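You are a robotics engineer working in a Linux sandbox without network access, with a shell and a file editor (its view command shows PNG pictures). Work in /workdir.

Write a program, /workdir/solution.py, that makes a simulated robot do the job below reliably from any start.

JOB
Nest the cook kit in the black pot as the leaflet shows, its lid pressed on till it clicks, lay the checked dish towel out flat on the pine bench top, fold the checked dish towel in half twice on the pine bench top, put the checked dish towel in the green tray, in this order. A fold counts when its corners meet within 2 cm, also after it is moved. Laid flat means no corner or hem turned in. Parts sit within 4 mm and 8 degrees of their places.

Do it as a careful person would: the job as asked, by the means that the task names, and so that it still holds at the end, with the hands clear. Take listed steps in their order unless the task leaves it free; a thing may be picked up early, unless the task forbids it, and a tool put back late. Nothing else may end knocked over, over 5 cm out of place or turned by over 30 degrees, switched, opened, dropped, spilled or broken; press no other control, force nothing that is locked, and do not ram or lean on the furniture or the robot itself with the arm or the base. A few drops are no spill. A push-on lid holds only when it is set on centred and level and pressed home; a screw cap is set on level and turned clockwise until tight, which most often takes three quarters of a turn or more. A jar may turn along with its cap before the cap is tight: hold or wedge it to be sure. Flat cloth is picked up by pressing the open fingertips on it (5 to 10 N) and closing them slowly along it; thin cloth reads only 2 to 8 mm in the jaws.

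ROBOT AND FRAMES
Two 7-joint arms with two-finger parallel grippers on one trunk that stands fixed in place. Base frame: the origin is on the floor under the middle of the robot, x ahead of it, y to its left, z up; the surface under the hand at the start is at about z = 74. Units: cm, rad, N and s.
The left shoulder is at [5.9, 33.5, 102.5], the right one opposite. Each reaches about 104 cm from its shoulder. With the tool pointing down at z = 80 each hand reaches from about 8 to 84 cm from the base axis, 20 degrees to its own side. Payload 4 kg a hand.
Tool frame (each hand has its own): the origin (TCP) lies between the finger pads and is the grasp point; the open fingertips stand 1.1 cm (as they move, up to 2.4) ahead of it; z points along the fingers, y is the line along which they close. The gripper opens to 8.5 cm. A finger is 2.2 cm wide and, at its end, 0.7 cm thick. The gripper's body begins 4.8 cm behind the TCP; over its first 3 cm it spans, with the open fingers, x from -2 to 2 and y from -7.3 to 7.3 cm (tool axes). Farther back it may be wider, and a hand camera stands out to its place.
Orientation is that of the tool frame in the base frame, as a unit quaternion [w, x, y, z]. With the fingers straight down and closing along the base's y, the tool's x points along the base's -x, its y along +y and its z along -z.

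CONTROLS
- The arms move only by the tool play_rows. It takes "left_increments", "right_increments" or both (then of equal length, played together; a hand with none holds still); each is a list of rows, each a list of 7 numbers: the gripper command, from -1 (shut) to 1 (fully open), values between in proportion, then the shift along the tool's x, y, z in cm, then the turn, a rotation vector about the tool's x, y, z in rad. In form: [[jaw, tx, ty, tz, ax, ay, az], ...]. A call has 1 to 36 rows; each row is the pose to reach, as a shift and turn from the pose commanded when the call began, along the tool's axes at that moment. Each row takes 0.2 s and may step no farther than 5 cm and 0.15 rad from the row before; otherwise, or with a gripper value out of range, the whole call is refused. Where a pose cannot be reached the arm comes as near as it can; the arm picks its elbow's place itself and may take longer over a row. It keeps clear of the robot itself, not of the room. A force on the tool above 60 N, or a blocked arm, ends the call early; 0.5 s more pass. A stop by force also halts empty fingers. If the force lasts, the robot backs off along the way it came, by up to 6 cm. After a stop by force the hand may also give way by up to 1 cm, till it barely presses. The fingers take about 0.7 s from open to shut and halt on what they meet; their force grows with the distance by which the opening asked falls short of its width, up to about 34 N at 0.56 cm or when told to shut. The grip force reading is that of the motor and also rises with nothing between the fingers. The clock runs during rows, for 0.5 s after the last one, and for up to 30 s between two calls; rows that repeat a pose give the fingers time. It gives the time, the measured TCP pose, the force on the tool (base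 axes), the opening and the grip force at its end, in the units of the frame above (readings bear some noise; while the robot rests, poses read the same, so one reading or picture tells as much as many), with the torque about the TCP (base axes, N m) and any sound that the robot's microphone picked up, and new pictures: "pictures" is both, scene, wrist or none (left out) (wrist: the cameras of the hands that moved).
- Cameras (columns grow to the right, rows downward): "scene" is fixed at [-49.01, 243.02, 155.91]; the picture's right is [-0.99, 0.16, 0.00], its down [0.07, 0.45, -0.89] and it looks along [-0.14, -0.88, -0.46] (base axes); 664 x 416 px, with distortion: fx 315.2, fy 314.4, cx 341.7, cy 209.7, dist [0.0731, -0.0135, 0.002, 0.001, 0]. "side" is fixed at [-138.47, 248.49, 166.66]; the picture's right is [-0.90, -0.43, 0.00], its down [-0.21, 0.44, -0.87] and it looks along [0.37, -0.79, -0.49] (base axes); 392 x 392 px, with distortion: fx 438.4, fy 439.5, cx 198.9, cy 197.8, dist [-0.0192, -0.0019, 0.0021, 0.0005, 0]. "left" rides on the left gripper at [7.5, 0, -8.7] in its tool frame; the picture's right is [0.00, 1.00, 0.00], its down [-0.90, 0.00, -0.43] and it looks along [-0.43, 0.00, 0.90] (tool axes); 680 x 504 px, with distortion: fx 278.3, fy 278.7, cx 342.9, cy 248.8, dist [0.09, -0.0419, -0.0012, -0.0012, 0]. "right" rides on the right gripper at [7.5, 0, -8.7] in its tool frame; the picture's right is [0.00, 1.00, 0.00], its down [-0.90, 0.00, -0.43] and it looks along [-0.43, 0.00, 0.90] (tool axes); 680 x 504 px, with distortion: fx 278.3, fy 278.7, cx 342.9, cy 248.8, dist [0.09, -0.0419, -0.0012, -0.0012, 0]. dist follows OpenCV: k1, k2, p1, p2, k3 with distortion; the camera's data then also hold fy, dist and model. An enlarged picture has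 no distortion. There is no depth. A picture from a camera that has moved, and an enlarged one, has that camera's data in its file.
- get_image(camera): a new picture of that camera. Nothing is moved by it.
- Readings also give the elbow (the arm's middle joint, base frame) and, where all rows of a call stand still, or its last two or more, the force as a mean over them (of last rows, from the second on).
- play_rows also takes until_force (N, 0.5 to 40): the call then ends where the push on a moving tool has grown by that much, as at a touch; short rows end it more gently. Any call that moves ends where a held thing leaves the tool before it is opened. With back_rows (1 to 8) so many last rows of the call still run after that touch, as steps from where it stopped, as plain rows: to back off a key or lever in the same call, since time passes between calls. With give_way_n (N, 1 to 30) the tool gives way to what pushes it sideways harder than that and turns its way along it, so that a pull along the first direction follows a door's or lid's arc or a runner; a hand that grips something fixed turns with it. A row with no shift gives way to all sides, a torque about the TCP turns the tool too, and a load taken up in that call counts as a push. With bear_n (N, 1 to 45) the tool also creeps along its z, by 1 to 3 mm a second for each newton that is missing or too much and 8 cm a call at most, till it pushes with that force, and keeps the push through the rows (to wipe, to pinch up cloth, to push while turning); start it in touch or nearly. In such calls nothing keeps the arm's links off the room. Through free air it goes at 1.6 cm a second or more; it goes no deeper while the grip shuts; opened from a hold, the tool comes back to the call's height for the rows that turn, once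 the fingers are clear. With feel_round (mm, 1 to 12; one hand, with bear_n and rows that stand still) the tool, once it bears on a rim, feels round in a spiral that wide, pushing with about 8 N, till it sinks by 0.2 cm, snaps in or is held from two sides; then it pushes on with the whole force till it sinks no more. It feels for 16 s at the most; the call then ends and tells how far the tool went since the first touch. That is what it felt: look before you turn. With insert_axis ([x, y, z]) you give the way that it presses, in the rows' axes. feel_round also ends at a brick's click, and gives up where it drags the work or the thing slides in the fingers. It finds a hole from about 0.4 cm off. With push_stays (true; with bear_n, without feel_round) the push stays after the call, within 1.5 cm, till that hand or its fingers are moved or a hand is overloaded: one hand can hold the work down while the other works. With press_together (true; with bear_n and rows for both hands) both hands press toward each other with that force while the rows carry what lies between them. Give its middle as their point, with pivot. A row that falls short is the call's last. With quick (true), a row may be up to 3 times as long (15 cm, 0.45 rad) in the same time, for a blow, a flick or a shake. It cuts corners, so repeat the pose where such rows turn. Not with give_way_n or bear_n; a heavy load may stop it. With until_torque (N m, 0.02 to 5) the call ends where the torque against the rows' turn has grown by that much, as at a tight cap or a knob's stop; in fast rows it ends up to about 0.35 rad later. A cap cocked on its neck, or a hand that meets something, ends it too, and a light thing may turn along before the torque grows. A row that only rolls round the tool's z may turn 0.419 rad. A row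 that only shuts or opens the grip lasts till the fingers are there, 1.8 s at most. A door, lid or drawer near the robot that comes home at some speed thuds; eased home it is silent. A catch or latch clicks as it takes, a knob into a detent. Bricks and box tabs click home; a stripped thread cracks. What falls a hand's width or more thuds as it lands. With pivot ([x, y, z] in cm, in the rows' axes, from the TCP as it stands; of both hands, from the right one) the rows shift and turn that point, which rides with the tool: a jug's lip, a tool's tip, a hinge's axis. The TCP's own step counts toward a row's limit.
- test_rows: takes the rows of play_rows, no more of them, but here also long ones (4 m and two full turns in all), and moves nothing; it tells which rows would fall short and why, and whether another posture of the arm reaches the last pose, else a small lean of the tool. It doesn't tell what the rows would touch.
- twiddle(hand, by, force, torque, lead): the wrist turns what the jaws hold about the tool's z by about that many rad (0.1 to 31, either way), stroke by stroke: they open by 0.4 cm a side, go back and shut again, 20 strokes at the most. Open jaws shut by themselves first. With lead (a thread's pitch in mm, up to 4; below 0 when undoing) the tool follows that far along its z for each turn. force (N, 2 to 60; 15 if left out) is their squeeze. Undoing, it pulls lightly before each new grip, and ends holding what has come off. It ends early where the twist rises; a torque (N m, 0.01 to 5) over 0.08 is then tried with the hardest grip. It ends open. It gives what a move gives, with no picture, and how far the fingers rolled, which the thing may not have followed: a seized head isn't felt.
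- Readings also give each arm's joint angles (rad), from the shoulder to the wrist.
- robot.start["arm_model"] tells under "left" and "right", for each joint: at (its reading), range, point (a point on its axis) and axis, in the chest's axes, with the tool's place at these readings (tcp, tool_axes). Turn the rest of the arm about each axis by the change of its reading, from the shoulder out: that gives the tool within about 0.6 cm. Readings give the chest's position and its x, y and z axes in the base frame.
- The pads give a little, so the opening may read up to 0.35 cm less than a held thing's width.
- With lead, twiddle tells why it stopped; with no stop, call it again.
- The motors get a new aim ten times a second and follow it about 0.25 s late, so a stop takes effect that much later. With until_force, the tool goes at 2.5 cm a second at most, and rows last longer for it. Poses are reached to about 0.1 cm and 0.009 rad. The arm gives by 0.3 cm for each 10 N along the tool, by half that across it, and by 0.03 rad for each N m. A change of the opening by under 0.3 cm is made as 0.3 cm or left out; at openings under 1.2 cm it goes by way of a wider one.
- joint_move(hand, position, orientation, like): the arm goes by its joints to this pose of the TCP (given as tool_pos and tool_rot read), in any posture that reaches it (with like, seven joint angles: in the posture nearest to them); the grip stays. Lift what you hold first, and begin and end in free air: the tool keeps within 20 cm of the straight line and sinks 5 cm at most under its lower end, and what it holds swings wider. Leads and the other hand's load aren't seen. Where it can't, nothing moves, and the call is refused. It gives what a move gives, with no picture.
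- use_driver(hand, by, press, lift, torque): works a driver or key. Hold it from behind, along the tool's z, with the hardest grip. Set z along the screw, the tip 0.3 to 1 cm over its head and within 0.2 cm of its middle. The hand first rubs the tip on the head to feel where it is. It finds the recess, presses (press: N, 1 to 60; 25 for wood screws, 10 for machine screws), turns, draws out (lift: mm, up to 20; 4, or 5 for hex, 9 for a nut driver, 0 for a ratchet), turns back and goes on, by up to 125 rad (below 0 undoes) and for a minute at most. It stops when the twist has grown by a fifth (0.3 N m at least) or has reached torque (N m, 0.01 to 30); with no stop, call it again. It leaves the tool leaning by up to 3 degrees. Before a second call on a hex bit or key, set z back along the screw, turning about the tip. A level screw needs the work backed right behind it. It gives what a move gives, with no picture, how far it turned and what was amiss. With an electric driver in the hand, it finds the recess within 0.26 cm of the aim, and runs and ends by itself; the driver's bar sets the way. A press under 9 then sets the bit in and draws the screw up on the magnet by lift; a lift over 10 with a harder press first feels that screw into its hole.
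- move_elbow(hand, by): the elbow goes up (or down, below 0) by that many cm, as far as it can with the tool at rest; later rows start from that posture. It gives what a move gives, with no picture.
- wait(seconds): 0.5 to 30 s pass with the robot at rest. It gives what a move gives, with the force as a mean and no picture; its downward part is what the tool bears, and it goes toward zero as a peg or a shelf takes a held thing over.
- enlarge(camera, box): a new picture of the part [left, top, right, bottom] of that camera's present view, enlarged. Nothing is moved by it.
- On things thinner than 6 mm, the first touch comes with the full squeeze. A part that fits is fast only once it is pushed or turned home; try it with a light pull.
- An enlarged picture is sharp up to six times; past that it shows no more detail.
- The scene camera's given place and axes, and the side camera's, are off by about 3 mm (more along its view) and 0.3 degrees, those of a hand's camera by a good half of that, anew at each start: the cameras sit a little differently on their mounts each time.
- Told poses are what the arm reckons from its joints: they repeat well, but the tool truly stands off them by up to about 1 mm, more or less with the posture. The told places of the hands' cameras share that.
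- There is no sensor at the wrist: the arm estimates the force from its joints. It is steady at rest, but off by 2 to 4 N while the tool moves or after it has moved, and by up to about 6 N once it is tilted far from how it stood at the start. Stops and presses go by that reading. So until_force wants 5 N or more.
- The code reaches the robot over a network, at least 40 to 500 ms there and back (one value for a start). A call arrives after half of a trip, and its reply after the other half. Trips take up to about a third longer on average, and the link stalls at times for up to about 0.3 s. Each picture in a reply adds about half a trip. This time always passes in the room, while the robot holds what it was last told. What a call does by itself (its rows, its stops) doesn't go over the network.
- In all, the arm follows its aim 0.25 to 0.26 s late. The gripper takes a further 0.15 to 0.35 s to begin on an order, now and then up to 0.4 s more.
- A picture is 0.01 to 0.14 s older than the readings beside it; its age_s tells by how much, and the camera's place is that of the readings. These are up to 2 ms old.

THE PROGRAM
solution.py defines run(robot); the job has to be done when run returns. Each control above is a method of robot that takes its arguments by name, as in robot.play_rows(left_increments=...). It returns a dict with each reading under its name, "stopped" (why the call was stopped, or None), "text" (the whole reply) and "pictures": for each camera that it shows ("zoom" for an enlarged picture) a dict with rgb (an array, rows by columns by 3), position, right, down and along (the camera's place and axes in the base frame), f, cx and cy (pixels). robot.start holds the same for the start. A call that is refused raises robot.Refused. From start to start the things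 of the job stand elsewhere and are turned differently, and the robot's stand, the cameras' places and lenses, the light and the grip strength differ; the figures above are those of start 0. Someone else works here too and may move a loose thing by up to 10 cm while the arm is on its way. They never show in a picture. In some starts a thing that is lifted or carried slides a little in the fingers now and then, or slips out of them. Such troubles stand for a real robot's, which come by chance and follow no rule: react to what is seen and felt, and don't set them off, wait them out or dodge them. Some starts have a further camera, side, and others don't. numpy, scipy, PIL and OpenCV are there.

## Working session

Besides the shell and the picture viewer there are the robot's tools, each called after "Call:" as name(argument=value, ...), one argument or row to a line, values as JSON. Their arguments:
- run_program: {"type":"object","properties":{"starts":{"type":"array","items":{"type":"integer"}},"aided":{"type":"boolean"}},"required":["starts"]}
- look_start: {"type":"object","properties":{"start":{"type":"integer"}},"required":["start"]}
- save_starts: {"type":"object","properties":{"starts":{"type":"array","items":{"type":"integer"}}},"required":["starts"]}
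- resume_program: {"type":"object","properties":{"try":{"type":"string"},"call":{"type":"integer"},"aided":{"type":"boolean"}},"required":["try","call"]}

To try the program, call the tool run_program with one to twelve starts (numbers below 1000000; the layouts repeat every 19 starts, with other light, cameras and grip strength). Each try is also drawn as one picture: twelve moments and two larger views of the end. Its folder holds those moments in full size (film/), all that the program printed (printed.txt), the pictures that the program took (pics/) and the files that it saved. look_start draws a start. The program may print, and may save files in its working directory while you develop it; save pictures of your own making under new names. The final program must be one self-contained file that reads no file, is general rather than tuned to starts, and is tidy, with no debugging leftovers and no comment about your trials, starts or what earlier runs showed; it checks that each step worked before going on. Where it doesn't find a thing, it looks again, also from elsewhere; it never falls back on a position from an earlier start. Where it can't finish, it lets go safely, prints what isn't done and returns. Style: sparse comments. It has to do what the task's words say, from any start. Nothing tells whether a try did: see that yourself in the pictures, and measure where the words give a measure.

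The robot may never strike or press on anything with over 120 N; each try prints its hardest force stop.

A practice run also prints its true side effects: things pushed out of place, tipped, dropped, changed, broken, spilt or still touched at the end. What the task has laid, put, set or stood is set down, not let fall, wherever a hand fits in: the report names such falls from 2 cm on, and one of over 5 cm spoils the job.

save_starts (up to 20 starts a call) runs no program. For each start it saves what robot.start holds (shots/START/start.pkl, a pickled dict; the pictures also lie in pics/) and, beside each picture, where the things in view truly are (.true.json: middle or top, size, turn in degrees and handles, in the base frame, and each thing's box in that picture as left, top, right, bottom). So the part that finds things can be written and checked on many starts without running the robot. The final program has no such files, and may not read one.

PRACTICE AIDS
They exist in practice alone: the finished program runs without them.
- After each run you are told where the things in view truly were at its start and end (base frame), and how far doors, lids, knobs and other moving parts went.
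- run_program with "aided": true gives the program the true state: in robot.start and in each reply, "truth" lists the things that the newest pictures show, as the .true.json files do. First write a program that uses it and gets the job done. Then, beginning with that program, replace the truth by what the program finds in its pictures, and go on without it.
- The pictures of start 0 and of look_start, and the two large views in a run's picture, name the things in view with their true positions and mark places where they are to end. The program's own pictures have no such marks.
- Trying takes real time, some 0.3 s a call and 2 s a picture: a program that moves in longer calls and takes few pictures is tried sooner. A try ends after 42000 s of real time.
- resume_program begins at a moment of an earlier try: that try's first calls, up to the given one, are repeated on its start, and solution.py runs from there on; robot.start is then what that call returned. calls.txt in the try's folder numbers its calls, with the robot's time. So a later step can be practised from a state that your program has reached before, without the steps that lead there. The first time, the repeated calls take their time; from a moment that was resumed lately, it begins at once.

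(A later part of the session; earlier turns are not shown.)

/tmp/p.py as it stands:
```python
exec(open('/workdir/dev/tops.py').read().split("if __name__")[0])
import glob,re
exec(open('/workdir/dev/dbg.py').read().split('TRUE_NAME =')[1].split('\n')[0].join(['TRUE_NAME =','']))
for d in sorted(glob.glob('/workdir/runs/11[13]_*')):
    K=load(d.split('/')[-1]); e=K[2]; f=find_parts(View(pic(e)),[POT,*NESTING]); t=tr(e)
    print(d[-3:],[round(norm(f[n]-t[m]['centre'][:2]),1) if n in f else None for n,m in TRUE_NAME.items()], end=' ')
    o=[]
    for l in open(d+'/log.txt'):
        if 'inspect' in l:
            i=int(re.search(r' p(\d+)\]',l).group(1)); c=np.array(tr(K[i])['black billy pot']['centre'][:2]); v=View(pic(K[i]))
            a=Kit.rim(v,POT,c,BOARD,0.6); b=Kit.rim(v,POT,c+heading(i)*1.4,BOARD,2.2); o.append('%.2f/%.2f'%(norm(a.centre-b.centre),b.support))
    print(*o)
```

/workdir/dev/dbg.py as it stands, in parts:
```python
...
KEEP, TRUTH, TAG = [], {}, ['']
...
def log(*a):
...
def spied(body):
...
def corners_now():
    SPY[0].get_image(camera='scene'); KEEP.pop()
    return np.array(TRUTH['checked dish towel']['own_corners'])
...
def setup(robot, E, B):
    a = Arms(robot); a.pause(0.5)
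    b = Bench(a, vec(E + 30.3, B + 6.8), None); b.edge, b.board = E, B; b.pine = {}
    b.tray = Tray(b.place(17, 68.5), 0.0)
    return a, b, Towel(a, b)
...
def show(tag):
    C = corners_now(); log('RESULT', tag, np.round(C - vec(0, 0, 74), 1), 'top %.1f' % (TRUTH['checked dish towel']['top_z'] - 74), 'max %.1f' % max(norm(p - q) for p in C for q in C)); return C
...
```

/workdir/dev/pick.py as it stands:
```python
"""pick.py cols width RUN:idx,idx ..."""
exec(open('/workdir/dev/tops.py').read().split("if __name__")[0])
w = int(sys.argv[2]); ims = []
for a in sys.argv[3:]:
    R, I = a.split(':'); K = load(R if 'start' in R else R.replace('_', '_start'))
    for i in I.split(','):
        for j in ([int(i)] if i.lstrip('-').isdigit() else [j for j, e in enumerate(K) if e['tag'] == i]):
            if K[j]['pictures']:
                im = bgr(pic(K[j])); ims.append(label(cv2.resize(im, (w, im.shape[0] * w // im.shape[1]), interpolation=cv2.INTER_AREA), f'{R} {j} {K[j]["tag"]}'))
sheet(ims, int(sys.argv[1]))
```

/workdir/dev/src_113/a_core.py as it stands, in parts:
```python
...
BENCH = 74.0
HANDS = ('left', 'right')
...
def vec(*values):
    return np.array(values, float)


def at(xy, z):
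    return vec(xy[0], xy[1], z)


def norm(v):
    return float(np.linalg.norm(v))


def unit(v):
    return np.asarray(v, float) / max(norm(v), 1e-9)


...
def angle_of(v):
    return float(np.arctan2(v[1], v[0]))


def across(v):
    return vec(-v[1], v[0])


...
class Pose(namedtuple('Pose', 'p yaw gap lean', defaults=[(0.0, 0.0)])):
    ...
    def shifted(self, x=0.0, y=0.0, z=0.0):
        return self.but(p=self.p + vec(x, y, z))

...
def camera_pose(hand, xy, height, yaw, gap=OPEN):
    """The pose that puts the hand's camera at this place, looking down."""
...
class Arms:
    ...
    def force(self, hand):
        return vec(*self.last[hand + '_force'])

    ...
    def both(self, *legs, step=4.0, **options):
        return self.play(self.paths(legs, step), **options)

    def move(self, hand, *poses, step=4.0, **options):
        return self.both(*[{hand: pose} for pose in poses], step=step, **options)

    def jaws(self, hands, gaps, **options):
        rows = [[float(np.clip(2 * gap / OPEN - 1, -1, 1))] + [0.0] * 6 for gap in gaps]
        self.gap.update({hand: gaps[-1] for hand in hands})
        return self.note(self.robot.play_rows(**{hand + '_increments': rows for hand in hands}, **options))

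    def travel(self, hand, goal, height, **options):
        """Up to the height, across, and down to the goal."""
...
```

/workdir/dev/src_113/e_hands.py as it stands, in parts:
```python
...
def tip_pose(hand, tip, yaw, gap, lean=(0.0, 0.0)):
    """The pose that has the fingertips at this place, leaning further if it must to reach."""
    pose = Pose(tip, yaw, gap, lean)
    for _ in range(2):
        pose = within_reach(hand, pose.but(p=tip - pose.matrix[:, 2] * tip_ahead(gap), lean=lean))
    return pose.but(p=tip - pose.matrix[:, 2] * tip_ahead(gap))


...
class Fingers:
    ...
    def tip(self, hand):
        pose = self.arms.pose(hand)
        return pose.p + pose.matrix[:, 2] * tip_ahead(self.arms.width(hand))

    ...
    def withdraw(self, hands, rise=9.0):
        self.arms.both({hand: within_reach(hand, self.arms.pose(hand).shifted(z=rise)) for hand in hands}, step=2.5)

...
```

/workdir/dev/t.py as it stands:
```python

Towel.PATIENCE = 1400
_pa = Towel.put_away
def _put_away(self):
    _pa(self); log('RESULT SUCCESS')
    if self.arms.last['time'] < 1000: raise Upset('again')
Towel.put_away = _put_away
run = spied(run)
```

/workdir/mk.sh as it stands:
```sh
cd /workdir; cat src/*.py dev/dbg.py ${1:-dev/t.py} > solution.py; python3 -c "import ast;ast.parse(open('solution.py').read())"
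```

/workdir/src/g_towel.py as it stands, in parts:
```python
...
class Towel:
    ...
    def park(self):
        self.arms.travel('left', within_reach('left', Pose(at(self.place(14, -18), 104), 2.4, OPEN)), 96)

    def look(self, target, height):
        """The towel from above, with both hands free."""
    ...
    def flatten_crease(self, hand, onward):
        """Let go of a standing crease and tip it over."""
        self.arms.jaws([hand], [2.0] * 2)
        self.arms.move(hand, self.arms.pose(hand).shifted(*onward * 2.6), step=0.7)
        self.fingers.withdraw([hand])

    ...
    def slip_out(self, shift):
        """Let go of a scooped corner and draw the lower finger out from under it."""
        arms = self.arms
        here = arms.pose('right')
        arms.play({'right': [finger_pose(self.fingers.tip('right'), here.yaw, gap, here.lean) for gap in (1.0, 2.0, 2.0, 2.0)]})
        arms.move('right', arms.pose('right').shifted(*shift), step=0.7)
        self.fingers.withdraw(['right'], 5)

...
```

Call:
resume_program(
  try="113_start156",
  call=331,
  aided=true,
)

```text
start 156: the program ran to its end; ended at 708 s after 20 calls; force stops 0; side effects: camp tray was pushed out of place; picture: runs/116_start156/film.png
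truly, at the start (base frame, cm): windscreen ring middle [56.3, 25.7, 77.7], turned -166.0 degrees; brass dish middle [33.0, 25.8, 75.9], turned -19.0 degrees; purple can stove middle [46.5, 24.5, 77.2], turned -90.0 degrees; orange flame cover middle [46.3, 7.5, 76.7], turned -90.0 degrees; white fuel measure middle [46.9, 17.6, 75.7], turned 73.0 degrees; billy lid middle [36.3, 10.0, 76.3], turned -90.0 degrees; checked dish towel middle [53.0, -13.7, 76.3], its own corners [[53.5, -26.6, 74.1], [48.2, -18.0, 74.1], [60.7, -5.3, 74.1], [63.2, -14.0, 74.7]], 17% lying open; pine bench top top [66.5, -20.5, 74.0], turned 90.0 degrees; camp tray top [48.4, -55.3, 74.4], turned -91.0 degrees; cook kit board middle [47.5, 16.0, 75.0], turned -90.0 degrees; black billy pot middle [57.3, 8.8, 78.8], turned -90.0 degrees
truly, at the end (base frame, cm): windscreen ring middle [57.2, 8.5, 78.0], turned -165.0 degrees; brass dish middle [57.3, 8.4, 76.2], turned -18.0 degrees; purple can stove middle [57.2, 8.5, 77.7], turned -153.0 degrees; orange flame cover middle [57.3, 8.4, 79.7], turned -90.0 degrees; white fuel measure middle [57.2, 8.4, 80.9], turned 73.0 degrees; billy lid middle [57.2, 8.5, 83.4], turned -90.0 degrees; checked dish towel middle [44.1, -17.3, 74.5], its own corners [[33.6, -25.5, 74.5], [32.8, -23.4, 74.6], [32.9, -24.1, 74.1], [33.5, -23.9, 74.7]], 25% lying open; pine bench top top [66.5, -20.5, 74.0], turned 90.0 degrees; camp tray top [44.6, -66.4, 74.4], turned -90.0 degrees; cook kit board middle [47.5, 16.0, 75.0], turned -90.0 degrees; black billy pot middle [57.2, 8.5, 78.8], turned -91.0 degrees
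```

```bash
cd /workdir; for d in $(ls -d runs/* | tail -1); do cut -c1-230 $d/log.txt; done
```

```text
[2 679s p0] RESULT before [[33.5, -26.1, 0.8], [32.5, -24.0, 0.7], [32.7, -24.6, 0.1], [33.4, -24.4, 0.7]] top 2.3 max 2.3
[6 687s p0] finger [34.9, -24.66, 74.0]
[7 687s p0] RESULT pushed [[33.4, -23.2, 1.8], [32.4, -23.2, 0.6], [32.6, -23.8, 0.1], [33.5, -23.2, 1.2]] top 2.3 max 2.0
[10 690s p1] RESULT left [[33.4, -25.4, 0.6], [32.3, -23.4, 0.6], [32.7, -24.1, 0.1], [33.3, -23.8, 0.7]] top 2.3 max 2.3
[14 700s p1] finger [32.81, -22.65, 73.98]
[15 700s p1] RESULT pushed [[34.0, -25.6, 0.1], [33.5, -23.4, 0.5], [33.5, -24.1, 0.1], [34.2, -23.9, 1.1]] top 2.3 max 2.3
[18 703s p2] RESULT left [[33.6, -25.5, 0.5], [32.8, -23.4, 0.6], [32.9, -24.1, 0.1], [33.5, -23.9, 0.7]] top 2.3 max 2.2
```

```bash
cd /workdir && cat > dev/t_u2.py <<'E'
EDGE, BRD = 27.0, 2.13
def nudge(t, place, shift, press=3, rise=None):
    a, f = t.arms, t.fingers
    pose = tip_pose('right', at(place, BENCH), np.pi, 0.0)
    a.travel('right', pose.shifted(z=3), BENCH + 7)
    if rise is None:
        a.move('right', pose.shifted(z=0.3), step=0.5, until_force=7)
        a.jaws(['right'], [0.0] * 5, bear_n=press); show('pressed')
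        a.move('right', a.pose('right').shifted(*shift), step=0.3, bear_n=press)
    else:
        a.move('right', pose.shifted(z=rise), step=0.5); show('pressed')
        a.move('right', pose.shifted(*shift, rise), step=0.3)
    log('finger', f.tip('right')); show('pushed')
    a.move('right', a.pose('right').shifted(z=4), step=0.8)
    show('left')
def body(robot):
    a, b, t = setup(robot, EDGE, BRD)
    b.pine['left'] = None; t.layers, t.loose, t.lane_clear = 4, vec(-1, -1), True
    C = show('before'); tip = C[:, :2].max(0)
    nudge(t, tip + vec(2, 5), vec(0, 1.5), rise=0.6)
    nudge(t, tip + vec(2, 5), vec(0, 1.5), rise=0.9)
    nudge(t, tip + vec(2, 5), vec(0, 1.5))
    TAG[0] = 'stack'; b.look('right', tip + vec(2, 4), 96)
    for xy, yaw in (((-2, -9), np.pi / 2 - 0.3), ((-7, -5), 0.7)):
        a.travel('right', camera_pose('right', tip + xy, 90, yaw), 84); a.look('right')
run = spied(body)
E
sh mk.sh dev/t_u2.py; sed -i 's/11\[13\]_/113_/' /tmp/p.py; python3 /tmp/p.py
```

```text
148 [0.5, 0.4, 0.6, 0.4, 0.3, 0.5, 0.8] 0.12/0.60 0.10/0.65 0.01/0.72 0.08/0.68 0.13/0.61
149 [0.1, 0.3, 0.1, 0.3, 0.2, 0.2, 0.3] 0.01/0.67 0.01/0.65 0.14/0.48
150 [0.4, 0.6, 0.3, 0.3, 0.3, 0.4, 0.3] 0.01/0.71 0.01/0.71 0.01/0.69 0.00/0.71 0.00/0.69 0.01/0.68
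151 [0.1, 0.2, 0.3, 0.5, 0.2, 0.1, 0.2] 0.01/0.73 0.01/0.73 0.01/0.73
152 [0.3, 0.4, 0.2, 0.2, 0.1, 0.1, 0.5] 0.05/0.71 0.12/0.61 0.06/0.69 0.06/0.69 0.01/0.72
153 [0.1, 0.2, 0.1, 0.1, 0.0, 0.1, 0.2] 0.14/0.57 0.07/0.67 0.16/0.58 0.08/0.67 0.08/0.67
154 [0.1, 0.3, 0.4, 0.2, 0.2, 0.3, 0.3] 0.03/0.65
155 [0.2, 0.3, 0.2, 0.6, 0.2, 0.1, 0.2] 0.00/0.74 0.01/0.73 0.01/0.74 0.01/0.74 0.01/0.73
156 [0.2, 0.5, 0.3, 0.4, 0.2, 0.1, 0.2] 0.41/0.47 0.24/0.44 0.50/0.45 0.04/0.47 0.14/0.47 0.02/0.48
157 [0.1, 0.5, 0.2, 0.1, 0.0, 0.1, 0.2] 0.01/0.69 0.01/0.69 0.01/0.69 0.01/0.70 0.00/0.69
158 [0.1, 0.2, 0.1, 0.2, 0.2, 0.1, 0.1] 0.01/0.69 0.06/0.65 0.08/0.65 0.03/0.71 0.01/0.70
159 [0.3, 0.3, 0.0, 0.1, 0.2, 0.1, 0.2] 0.01/0.74 0.01/0.73 0.00/0.72 0.00/0.71 0.01/0.72 0.01/0.74 0.00/0.73
```

Call:
resume_program(
  try="113_start156",
  call=331,
  aided=true,
)

```text
start 156: the program ran to its end; ended at 711 s after 30 calls; force stops 0; side effects: camp tray was pushed out of place; picture: runs/117_start156/film.png
truly, at the start (base frame, cm): windscreen ring middle [56.3, 25.7, 77.7], turned -166.0 degrees; brass dish middle [33.0, 25.8, 75.9], turned -19.0 degrees; purple can stove middle [46.5, 24.5, 77.2], turned -90.0 degrees; orange flame cover middle [46.3, 7.5, 76.7], turned -90.0 degrees; white fuel measure middle [46.9, 17.6, 75.7], turned 73.0 degrees; billy lid middle [36.3, 10.0, 76.3], turned -90.0 degrees; checked dish towel middle [53.0, -13.7, 76.3], its own corners [[53.5, -26.6, 74.1], [48.2, -18.0, 74.1], [60.7, -5.3, 74.1], [63.2, -14.0, 74.7]], 17% lying open; pine bench top top [66.5, -20.5, 74.0], turned 90.0 degrees; camp tray top [48.4, -55.3, 74.4], turned -91.0 degrees; cook kit board middle [47.5, 16.0, 75.0], turned -90.0 degrees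; black billy pot middle [57.3, 8.8, 78.8], turned -90.0 degrees
truly, at the end (base frame, cm): billy lid middle [57.2, 8.5, 83.4], turned -90.0 degrees; checked dish towel middle [43.9, -16.8, 74.5], its own corners [[32.8, -24.5, 74.7], [32.0, -22.3, 74.7], [32.1, -23.0, 74.1], [32.6, -22.2, 74.8]], 26% lying open; pine bench top top [66.5, -20.5, 74.0], turned 90.0 degrees; camp tray top [44.6, -66.4, 74.4], turned -90.0 degrees; cook kit board middle [47.5, 16.0, 75.0], turned -90.0 degrees; black billy pot middle [57.2, 8.5, 78.8], turned -91.0 degrees; green tray middle [44.6, -66.4, 75.5], turned -90.0 degrees
```

```bash
cd /workdir; d=$(ls -d runs/* | tail -1); cut -c1-230 $d/log.txt; python3 dev/pick.py 3 600 ${d#runs/}:0,1,2
```

```text
[2 679s p0] RESULT before [[33.5, -26.1, 0.8], [32.5, -24.0, 0.7], [32.7, -24.6, 0.1], [33.4, -24.4, 0.7]] top 2.3 max 2.3
[5 682s p0] RESULT pressed [[33.5, -26.1, 0.8], [32.5, -24.0, 0.7], [32.7, -24.6, 0.1], [33.4, -24.4, 0.7]] top 2.3 max 2.3
[6 684s p0] finger [35.53, -17.54, 74.66]
[7 684s p0] RESULT pushed [[33.5, -26.0, 0.8], [32.5, -23.9, 0.7], [32.7, -24.6, 0.1], [32.9, -23.3, 0.8]] top 2.3 max 2.8
[9 687s p0] RESULT left [[33.5, -26.1, 0.7], [32.5, -23.9, 0.7], [32.7, -24.6, 0.1], [33.0, -23.6, 0.8]] top 2.3 max 2.6
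[12 690s p0] RESULT pressed [[33.5, -26.1, 0.7], [32.5, -23.9, 0.7], [32.7, -24.6, 0.1], [33.0, -23.6, 0.8]] top 2.3 max 2.6
[13 692s p0] finger [35.55, -17.47, 74.95]
[14 692s p0] RESULT pushed [[33.5, -26.1, 0.7], [32.5, -23.9, 0.7], [32.7, -24.6, 0.1], [33.0, -23.6, 0.8]] top 2.3 max 2.6
[16 694s p0] RESULT left [[33.5, -26.1, 0.7], [32.5, -23.9, 0.7], [32.7, -24.6, 0.1], [33.0, -23.6, 0.8]] top 2.3 max 2.6
[20 698s p0] RESULT pressed [[33.5, -26.0, 0.7], [32.5, -23.9, 0.7], [32.7, -24.6, 0.1], [33.0, -23.6, 0.8]] top 2.3 max 2.5
[21 700s p0] finger [35.44, -17.55, 74.46]
[22 700s p0] RESULT pushed [[32.9, -24.5, 0.8], [32.1, -22.3, 0.8], [32.2, -23.0, 0.1], [32.7, -22.0, 0.9]] top 2.3 max 2.5
[24 702s p0] RESULT left [[32.8, -24.5, 0.7], [32.0, -22.3, 0.7], [32.1, -23.0, 0.1], [32.6, -22.2, 0.8]] top 2.3 max 2.3
```

View /workdir/v/o.png

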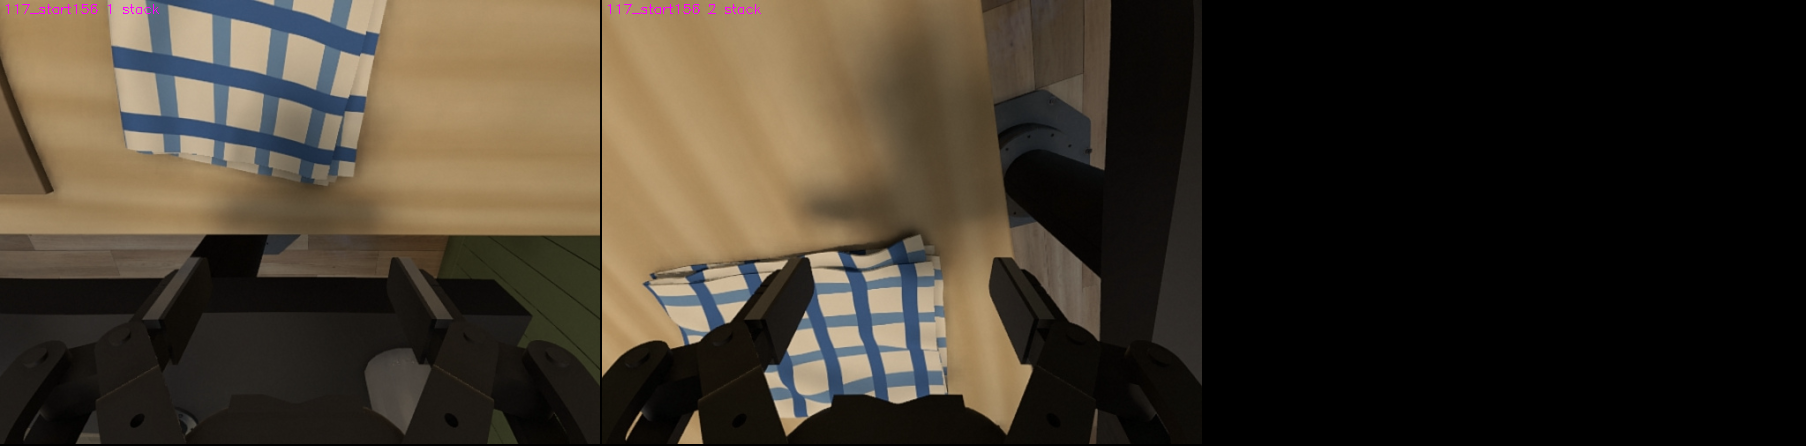

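```bash
cd /workdir && grep -E "^\[(30[5-9]|31[0-9]|32[0-9]) " runs/113_start156/log.txt | cut -c1-200; grep mounts runs/113_start156/log.txt | head -1; sed -n 308,318p runs/113_start156/calls.txt
```

```text
[305 624s p57] RESULT fold1 bottom-top L [0.2, -0.4, -0.2] R [0.4, -0.6, -0.6]
[305 624s p57] RESULT juts [0.07, 0.44, 0.04]
[308 637s p57] RESULT corner grip 0.89 0.24 26.50 [20.01, -0.79, 125.72]
[309 637s p57] RESULT laid bottom-top L [0.2, -0.5, -0.6] R [0.5, -0.6, -0.6]
[312 643s p58] RESULT rest [2.0, 3.0] 0.54 [2.2, 1.4]
[312 643s p58] RESULT pick aim 3.10
[312 643s p58] RESULT aim [32.73, -24.83] [1.0, -0.08]
[315 649s p58] RESULT turned max 3.5 [[0.2, 0.5, 1.5], [-0.4, -0.3, -1.1], [-0.1, -1.0, -1.6], [0.4, 0.9, 1.2]] at [32.9, -23.7, 1.7] top 3.4
[322 659s p58] RESULT released max 2.2 [[0.5, -1.2, 0.1], [-0.5, 0.8, 0.0], [-0.3, 0.1, -0.6], [0.5, 0.4, 0.3]] at [33.0, -24.8, 0.7] top 2.3
[328 674s p59] quartered towel 34,-26,0.8 32,-24,0.7 33,-25,0.1 33,-24,0.7 0.26 top 2.3 sides 1.7 2.3 0.9 0.9
[328 674s p59] RESULT outline [18.05, 21.66] [4.0, 5.0] 20
[328 674s p59]   loose [4.0, 5.0] 20
[287 578s p54] mounts [-0.14, 0.14, 0.62] [-0.12, 0.15, 0.0]
308 636.8 s play_rows
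309 636.9 s get_image
310 642.3 s play_rows
311 643.2 s play_rows
312 643.4 s get_image
313 648.3 s play_rows
314 649.2 s play_rows
315 649.3 s get_image
316 651.0 s play_rows
317 652.5 s play_rows
318 653.9 s play_rows
```

```bash
cd /workdir && cat > dev/t_u3.py <<'E'
EDGE, BRD = 27.0, 2.13
AIM, PIN, RISE = 2.6, 3.0, 1.4
def rel(tag, tip):
    C = corners_now(); log(tag, np.round(C - at(tip, 74), 1), 'top %.1f' % (TRUTH['checked dish towel']['top_z'] - 74), 'max %.1f' % max(norm(p - q) for p in C for q in C))
def body(robot):
    arms, b, t = setup(robot, EDGE, BRD); fingers = t.fingers
    arms.gap = dict.fromkeys(HANDS, 0.0); arms.mount['right'] = vec(-0.12, 0.15, 0)
    b.pine['left'] = None; t.layers, t.loose, t.lane_clear = 4, vec(-1, -1), True
    tip, onward, inset = vec(32.73, -24.83), unit(vec(1.0, -0.08)), 0.89
    left = across(onward)
    span = (fingers.tip('left') - fingers.tip('right'))[0]; spin = arms.pose('left').yaw - 2.9 * 0.45
    def hands(place, rise, onward, lean, turned):
        yaw, left = angle_of(onward), across(onward)
        far = place + onward * span
        return {'right': tip_pose('right', at(place, BENCH + rise), yaw + np.pi, 0.0, -left * lean),
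                'left': tip_pose('left', at(far, BENCH + rise - 0.2), yaw + spin + 2.9 * turned, 0.0)}
    end = tip + onward * (inset - 0.4) + left * AIM
    arms.both(hands(end + 10 * left, 12, onward, 0.0, 0.55), hands(end + 6 * left, 8, onward, -0.3, 0.75), hands(end + 2 * left, 3.6, onward, -0.7, 0.95),
             hands(end, RISE, onward, -0.7, 1.0), step=1.0)
    rel('turned', tip)
    t.flatten_crease('left', onward); rel('crease', tip)
    def pin(off, rise, lean=0.8): return tip_pose('left', at(tip + onward * 1.2 + left * (AIM + off), BENCH + rise), angle_of(onward) + np.pi, 0.0, -left * lean)
    arms.move('left', pin(14, 10, 0.5), pin(PIN + 2, 5)); arms.look('left')
    arms.move('left', pin(PIN, 2.5), pin(PIN, 0.8), step=0.5, until_force=8)
    log('tips', fingers.tip('left') - at(tip, 74), fingers.tip('right') - at(tip, 74), arms.force('left')); rel('pinned', tip); arms.look('left')
    t.slip_out(-3 * left); rel('released', tip); arms.look('left')
    def pat(off, rise): return tip_pose('right', at(tip + onward * 1.0 + left * off, BENCH + rise), angle_of(onward) + np.pi, 0.0, left * 0.7)
    arms.move('right', pat(0, 5), pat(AIM, 3.5), step=1.5)
    arms.move('right', pat(AIM, 1.15), pat(-1.0, 1.15), step=0.5); arms.move('right', pat(-2, 6), step=1.5); rel('patted', tip); arms.look('left')
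    fingers.withdraw(['left'], 5); rel('free', tip); arms.look('left')
    fingers.withdraw(HANDS)
    t.park()
    TAG[0] = 'stack'; b.look('right', tip + vec(8, 6), 102)
run = spied(body)
E
sh mk.sh dev/t_u3.py; grep -E "inspect|  pot" runs/113_start156/log.txt | cut -c1-150;  python3 dev/pick.py 3 560 113_156:3,4,10,16,20,24
```

```text
[22 46s p8]   pot [0.02, -0.04] 0.77 true [0.0, 0.05]
[31 61s p10]   inspect pot [0.11, -0.08] part [0.0, 0.0] 0.85 true [0.1, 0.0] 0.00 dish [0.0, 0.0] [-24.1, 17.1]
[43 79s p14]   pot [-0.02, -0.01] 0.62 true [-0.11, 0.08]
[51 89s p16]   inspect pot [-0.01, -0.08] part [0.09, -0.23] 0.81 true [0.0, -0.2] 0.00 dish [0.09, -0.23] [0.0, -0.2]
[62 104s p19]   pot [0.0, 0.0] 0.68 true [0.01, 0.08]
[69 116s p20]   inspect pot [-0.01, -0.08] part [-0.48, 0.12] 0.89 true [-0.5, 0.1] 0.05 dish [0.09, -0.23] [0.0, -0.2]
[78 127s p22]   pot [0.01, 0.01] 0.67 true [0.01, 0.08]
[88 144s p23]   inspect pot [0.02, -0.07] part [-0.06, -0.06] 0.89 true [-0.1, 0.0] 0.05 dish [0.03, -0.14] [0.0, -0.1]
[99 158s p26]   pot [-0.03, -0.03] 0.64 true [-0.02, 0.07]
[106 169s p27]   inspect pot [-0.01, -0.1] part [-0.04, -0.12] 0.80 true [0.0, -0.1] 0.00 dish [0.03, -0.14] [0.0, -0.1]
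[117 184s p30]   pot [0.03, 0.03] 0.71 true [0.01, 0.1]
[124 194s p31]   inspect pot [0.02, -0.07] part [-0.04, -0.08] 0.68 true [-0.1, -0.1] 0.00 dish [0.03, -0.14] [0.0, -0.1]
[135 211s p34]   pot [-0.02, -0.06] 0.58 true [-0.02, 0.07]
```

View /workdir/v/o.png

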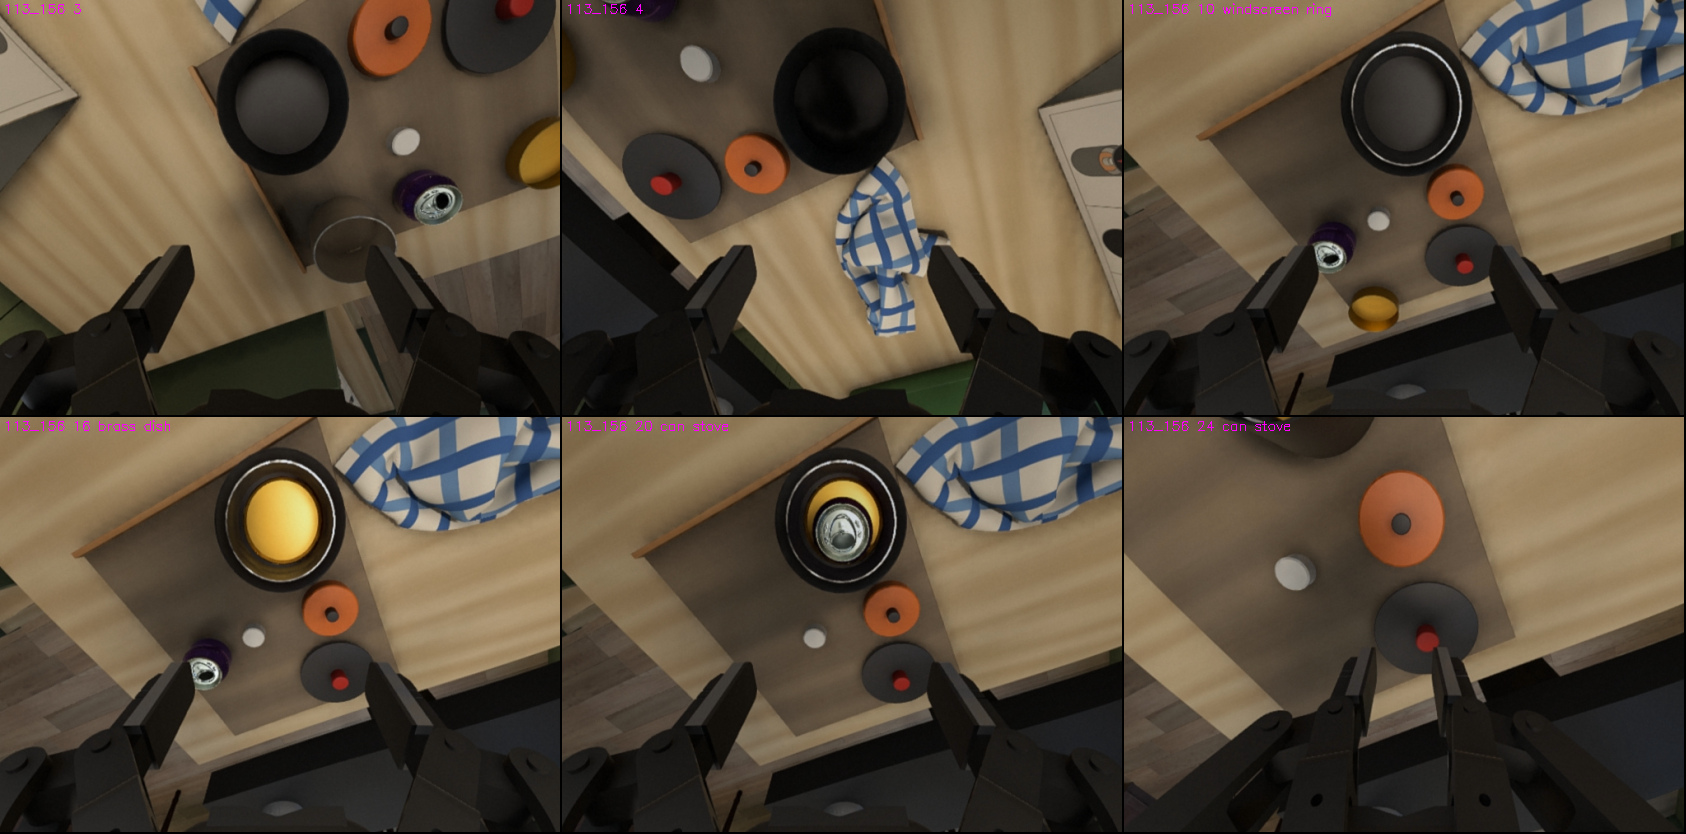

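Call:
resume_program(
  try="113_start156",
  call=312,
  aided=true,
)

```text
start 156: the program ran to its end; ended at 686 s after 30 calls; force stops 0; side effects: camp tray was pushed out of place; picture: runs/118_start156/film.png
truly, at the start (base frame, cm): windscreen ring middle [56.3, 25.7, 77.7], turned -166.0 degrees; brass dish middle [33.0, 25.8, 75.9], turned -19.0 degrees; purple can stove middle [46.5, 24.5, 77.2], turned -90.0 degrees; orange flame cover middle [46.3, 7.5, 76.7], turned -90.0 degrees; white fuel measure middle [46.9, 17.6, 75.7], turned 73.0 degrees; billy lid middle [36.3, 10.0, 76.3], turned -90.0 degrees; checked dish towel middle [53.0, -13.7, 76.3], its own corners [[53.5, -26.6, 74.1], [48.2, -18.0, 74.1], [60.7, -5.3, 74.1], [63.2, -14.0, 74.7]], 17% lying open; pine bench top top [66.5, -20.5, 74.0], turned 90.0 degrees; camp tray top [48.4, -55.3, 74.4], turned -91.0 degrees; cook kit board middle [47.5, 16.0, 75.0], turned -90.0 degrees; black billy pot middle [57.3, 8.8, 78.8], turned -90.0 degrees
truly, at the end (base frame, cm): windscreen ring middle [57.2, 8.5, 78.0], turned -165.0 degrees; brass dish middle [57.3, 8.4, 76.2], turned -18.0 degrees; purple can stove middle [57.2, 8.5, 77.7], turned -153.0 degrees; orange flame cover middle [57.3, 8.4, 79.7], turned -90.0 degrees; billy lid middle [57.2, 8.5, 83.4], turned -90.0 degrees; checked dish towel middle [44.0, -17.5, 74.5], its own corners [[32.4, -24.8, 74.5], [32.5, -23.6, 74.5], [32.7, -24.3, 74.1], [32.7, -24.1, 74.7]], 25% lying open; pine bench top top [66.5, -20.5, 74.0], turned 90.0 degrees; camp tray top [44.6, -66.4, 74.4], turned -90.0 degrees; cook kit board middle [47.5, 16.0, 75.0], turned -90.0 degrees; black billy pot middle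 [57.2, 8.5, 78.8], turned -91.0 degrees
```

```bash
cd /workdir; d=$(ls -d runs/* | tail -1); cut -c1-230 $d/log.txt; python3 dev/pick.py 3 560 ${d#runs/}:1,2,3,4,5,6
```

```text
[4 650s p0] turned [[-0.0, 1.2, 3.0], [-0.2, 1.2, 0.7], [0.1, 0.5, 0.1], [0.2, 1.5, 2.6]] top 3.0 max 3.0
[8 656s p0] crease [[-0.1, 1.2, 3.0], [-0.2, 1.2, 0.7], [-0.0, 0.5, 0.1], [0.1, 1.6, 2.7]] top 3.0 max 3.0
[11 664s p1] tips [1.59, 5.45, 0.87] [0.67, 2.57, 1.36] [-1.5, -0.9, 0.0]
[12 664s p1] pinned [[-0.1, 1.2, 3.0], [-0.2, 1.2, 0.7], [-0.0, 0.5, 0.1], [0.1, 1.6, 2.7]] top 3.0 max 3.0
[17 670s p2] released [[-0.2, 0.0, 0.7], [-0.2, 1.2, 0.6], [-0.0, 0.5, 0.1], [-0.0, 0.7, 0.8]] top 2.4 max 1.2
[22 676s p3] patted [[-0.2, 0.0, 0.7], [-0.2, 1.2, 0.5], [-0.0, 0.5, 0.1], [-0.0, 0.7, 0.8]] top 2.4 max 1.2
[25 678s p4] free [[-0.3, 0.0, 0.5], [-0.2, 1.2, 0.5], [-0.0, 0.5, 0.1], [-0.0, 0.7, 0.7]] top 2.4 max 1.2
```

View /workdir/v/o.png

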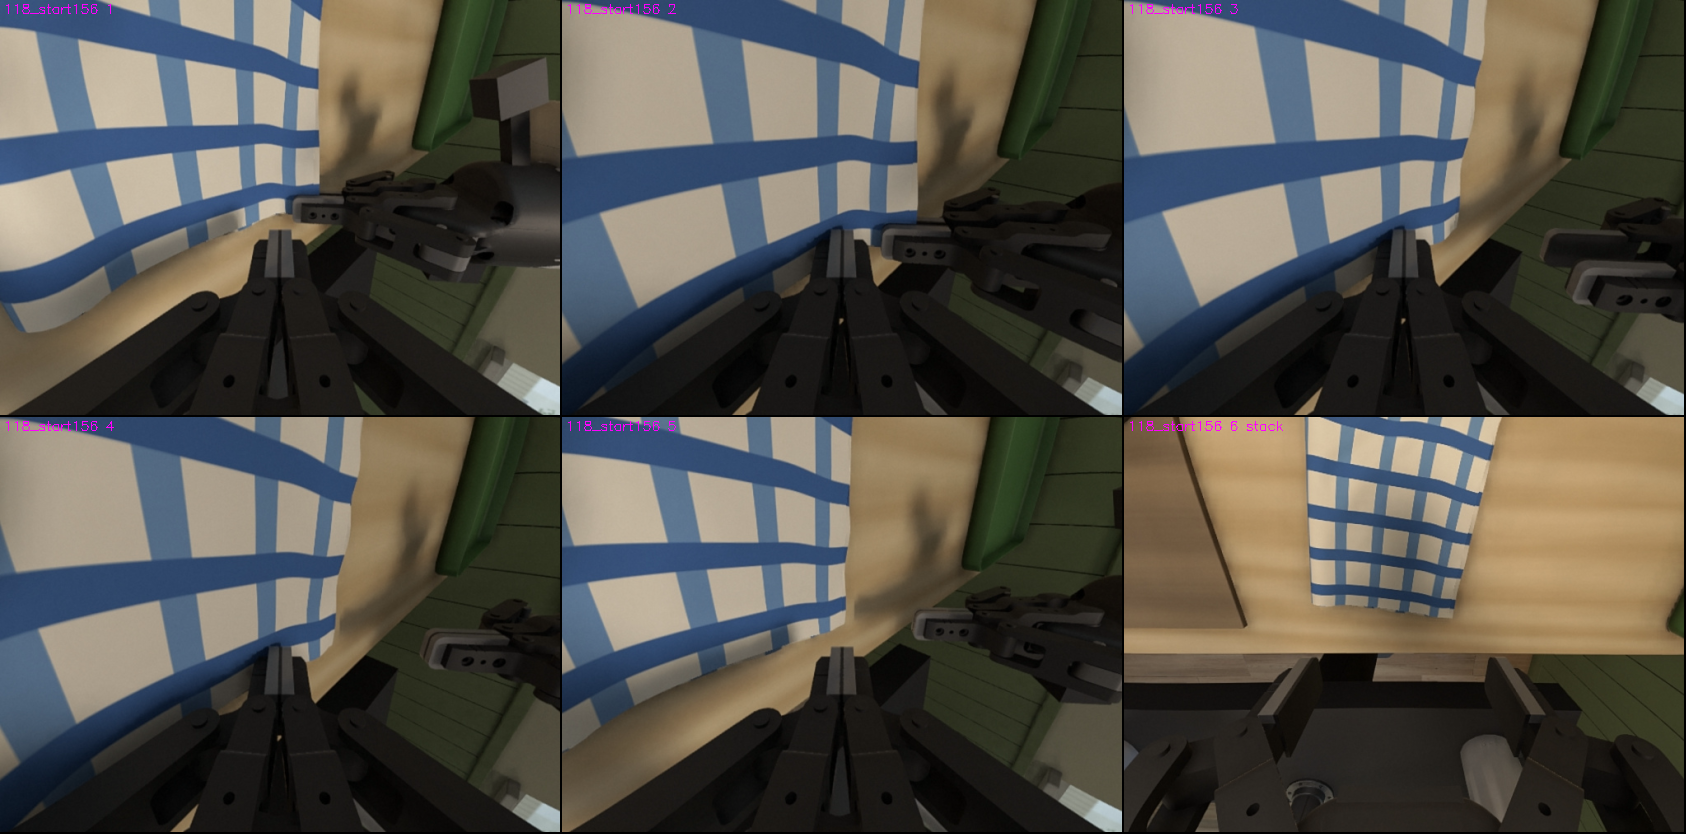

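```bash
cd /workdir && python3 - <<'E'
import glob,re,numpy as np
R=[]
for f in sorted(glob.glob('runs/104_*/log.txt')+glob.glob('runs/11[13]_*/log.txt')):
    last=''; sh=''
    for l in open(f):
        if 'state towel' in l: st=l.split('towel')[1].split()
        if 'RESULT flat' in l: sh=l.split('shear')[1].split()[0]
        if 'aim back' in l: ab=eval(l.split('back')[1])
        if 'pinched' in l: last=l.split('pinched')[1].strip()
        if 'fold1 bottom-top' in l:
            v=eval(l.split('top L')[1].replace(' R ','+')); p=last
        if 'RESULT juts' in l:
            c=np.array([eval(x) for x in st[:4]]); d=c[1]-c[0]; 
            print(f[5:-8],'ori',int(abs(d[0])>abs(d[1])),'sh',sh,ab,p,'|',v,l.split('juts')[1].strip()); R.append(v)
R=np.array(R); print(np.median(R,0),R.std(0))
E
```

```text
104_start124 ori 1 sh 1.66 [-0.55, 0.18] l 0.25/18 r 0.25/16 | [-0.2, 1.3, -0.8, 0.2, -0.9, -1.3] [0.04, 0.39, 0.09]
104_start125 ori 1 sh 1.37 [0.31, -0.28] l 0.25/36 r 0.25/36 | [-0.1, 0.6, -2.2, 0.6, 0.4, -0.4] [0.27, -0.13, 0.14]
104_start126 ori 1 sh -0.30 [0.07, -0.08] l 0.24/40 r 0.24/40 | [0.0, 0.1, -0.4, 0.6, -0.1, -0.4] [-0.03, 0.07, -0.03]
104_start127 ori 1 sh 0.20 [-0.17, -0.09] l 0.24/39 r 0.24/39 | [0.3, -0.6, -0.7, 0.8, -0.7, -0.2] [-0.33, 0.29, 0.09]
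104_start129 ori 0 sh -0.17 [-0.08, 0.07] l 0.23/17 r 0.23/25 | [0.3, 0.7, -0.5, 0.1, 0.3, -0.1] [0.17, -0.13, -0.16]
104_start132 ori 1 sh 0.40 [-0.22, -0.19] l 0.24/26 r 0.24/17 | [0.5, 0.5, -0.9, 0.0, 0.0, -0.2] [0.34, -0.08, -0.01]
104_start133 ori 1 sh -0.75 [-0.37, -0.13] l 0.23/22 r 0.23/27 | [0.4, 0.4, -0.6, 0.1, -0.1, -0.3] [0.02, -0.03, -0.06]
104_start134 ori 1 sh 2.20 [-0.18, 0.89] l 0.23/24 r 0.23/23 | [0.2, -0.3, -0.2, -1.1, -2.2, -1.1] [-0.06, 0.42, 0.04]
104_start135 ori 0 sh 0.77 [-0.09, -0.3] l 0.23/28 r 0.23/28 | [0.6, -0.6, -0.4, 0.6, -0.9, 0.0] [-0.06, 0.67, 0.04]
111_start136 ori 1 sh 0.50 [0.12, 0.19] l 0.24/41 r 0.24/42 | [-0.5, 0.9, -0.1, -0.7, 1.1, -0.2] [-0.11, -0.03, 0.29]
111_start136 ori 1 sh 1.55 [-0.19, 0.49] l 0.24/42 r 0.24/42 | [-1.1, 1.0, -0.7, -0.5, 2.2, -0.7] [-0.08, 0.59, 0.04]
111_start137 ori 1 sh -0.22 [0.15, -0.02] l 0.24/29 r 0.24/28 | [0.3, 0.2, -0.6, 0.2, 0.1, -0.7] [0.02, -0.13, -0.06]
111_start138 ori 0 sh 2.08 [0.16, -0.58] l 0.24/22 r 0.24/27 | [0.4, 1.5, -1.9, 0.1, 0.1, -0.9] [0.22, -0.06, -0.11]
111_start139 ori 0 sh -0.25 [-0.01, -0.16] l 0.24/22 r 0.24/22 | [0.4, 0.5, -0.4, 0.1, 0.2, -0.2] [0.14, -0.16, 0.09]
111_start140 ori 1 sh -0.22 [-0.18, -0.09] l 0.25/32 r 0.25/32 | [0.1, 0.3, -0.1, 0.7, -0.2, -0.6] [-0.11, 0.07, -0.01]
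111_start140 ori 1 sh 0.49 [-0.3, 0.02] l 0.25/32 r 0.25/32 | [0.4, -0.5, -0.6, 0.0, -0.6, -0.3] [-0.01, 0.44, -0.01]
111_start141 ori 1 sh -0.44 [-0.03, -0.09] l 0.24/25 r 0.24/16 | [0.1, 0.0, -0.5, 1.0, -1.3, -0.5] [0.07, -0.36, -0.03]
111_start141 ori 1 sh -1.39 [-0.27, 0.07] l 0.24/25 r 0.24/25 | [0.8, -0.4, -2.0, 1.4, -1.8, -1.0] [0.07, -0.21, 0.17]
111_start143 ori 1 sh -0.28 [0.06, -0.23] l 0.26/23 r 0.26/22 | [-0.1, -0.2, -0.2, 0.7, -0.8, -0.4] [-0.06, 0.54, 0.09]
111_start143 ori 0 sh -0.08 [0.0, -0.25] l 0.26/23 r 0.26/23 | [-0.1, -0.6, 0.0, -0.2, -0.2, -1.8] [0.12, -0.06, -0.01]
111_start144 ori 1 sh -0.48 [0.28, 0.17] l 0.24/19 r 0.24/23 | [-0.1, -0.3, -0.8, -0.3, 0.6, -0.1] [0.07, 0.14, 0.04]
111_start145 ori 1 sh -0.18 [-0.25, 0.14] l 0.25/24 r 0.25/23 | [0.1, -0.1, -0.1, 0.5, 0.0, -0.6] [-0.13, 0.09, -0.01]
111_start146 ori 1 sh 0.64 [0.26, 0.09] l 0.25/37 r 0.25/38 | [-0.3, 0.2, -0.5, 0.7, -0.2, -0.4] [-0.01, -0.01, 0.04]
111_start147 ori 0 sh 0.95 [-0.16, -0.04] l 0.25/33 r 0.25/33 | [-0.6, 1.3, -1.2, 0.0, 0.5, -0.8] [0.17, -0.11, -0.01]
113_start148 ori 0 sh 0.62 [-0.4, 0.05] l 0.24/44 r 0.24/45 | [0.2, 1.8, -0.8, -0.2, 0.7, -0.8] [0.39, -0.08, -0.01]
113_start150 ori 0 sh -0.03 [-0.1, -0.15] l 0.26/20 r 0.26/21 | [0.3, -0.2, -0.8, 0.3, -0.3, -0.5] [-0.01, 0.17, -0.06]
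113_start152 ori 1 sh 0.29 [0.0, -0.06] l 0.24/38 r 0.24/38 | [0.1, 0.0, -1.0, 0.8, -0.1, 0.0] [-0.06, -0.06, -0.01]
113_start153 ori 0 sh -0.83 [-0.41, 0.03] l 0.23/35 r 0.23/36 | [0.7, 1.4, -1.1, -2.0, 0.9, -0.5] [0.69, -0.18, 0.89]
113_start155 ori 1 sh -0.73 [-0.01, 0.26] l 0.19/40 r 0.24/40 | [0.2, -0.1, -0.1, 0.5, -0.4, -0.3] [0.04, -0.28, 0.04]
113_start155 ori 1 sh 1.34 [0.03, -0.68] l 0.24/25 r 0.24/40 | [0.0, 0.0, -0.3, 1.0, 0.9, -1.5] [-0.03, -0.23, 0.24]
113_start156 ori 1 sh 0.41 [-0.0, -0.13] l 0.24/27 r 0.24/26 | [0.2, -0.4, -0.2, 0.4, -0.6, -0.6] [0.07, 0.44, 0.04]
113_start156 ori 1 sh 0.58 [-0.13, -0.08] l 0.24/26 r 0.24/27 | [-0.9, 1.1, -0.5, 0.5, -0.5, -0.5] [-0.03, 0.52, 0.04]
113_start157 ori 1 sh -0.48 [-0.07, -0.03] l 0.24/38 r 0.24/38 | [-0.9, -0.4, 0.0, 0.7, 0.0, -0.1] [0.04, -0.08, 0.09]
113_start157 ori 1 sh -0.05 [0.07, -0.27] l 0.24/38 r 0.24/38 | [-0.2, 0.2, -0.4, 0.6, -0.2, -0.1] [0.09, 0.09, -0.06]
113_start158 ori 1 sh 0.44 [0.33, -0.07] l 0.23/33 r 0.23/32 | [0.2, 0.1, -0.9, 0.7, -0.2, -1.3] [0.14, 0.22, -0.06]
113_start158 ori 1 sh 1.79 [-0.5, 0.11] l 0.23/44 r 0.23/43 | [1.6, -0.6, -1.7, 0.2, -0.4, -0.5] [0.02, 0.34, 0.04]
113_start159 ori 1 sh -0.70 [-0.14, 0.07] l 0.23/34 r 0.23/34 | [0.3, 0.1, -0.8, 0.7, -0.4, -0.8] [0.02, 0.02, 0.09]
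113_start159 ori 1 sh 0.80 [-0.1, -0.07] l 0.23/34 r 0.23/34 | [0.1, 0.7, -2.2, 0.3, 0.4, -0.9] [0.37, -0.11, 0.09]
[ 0.15  0.1  -0.6   0.35 -0.15 -0.5 ] [0.48476084 0.65120813 0.58782665 0.61356436 0.77711823 0.42184137]
```

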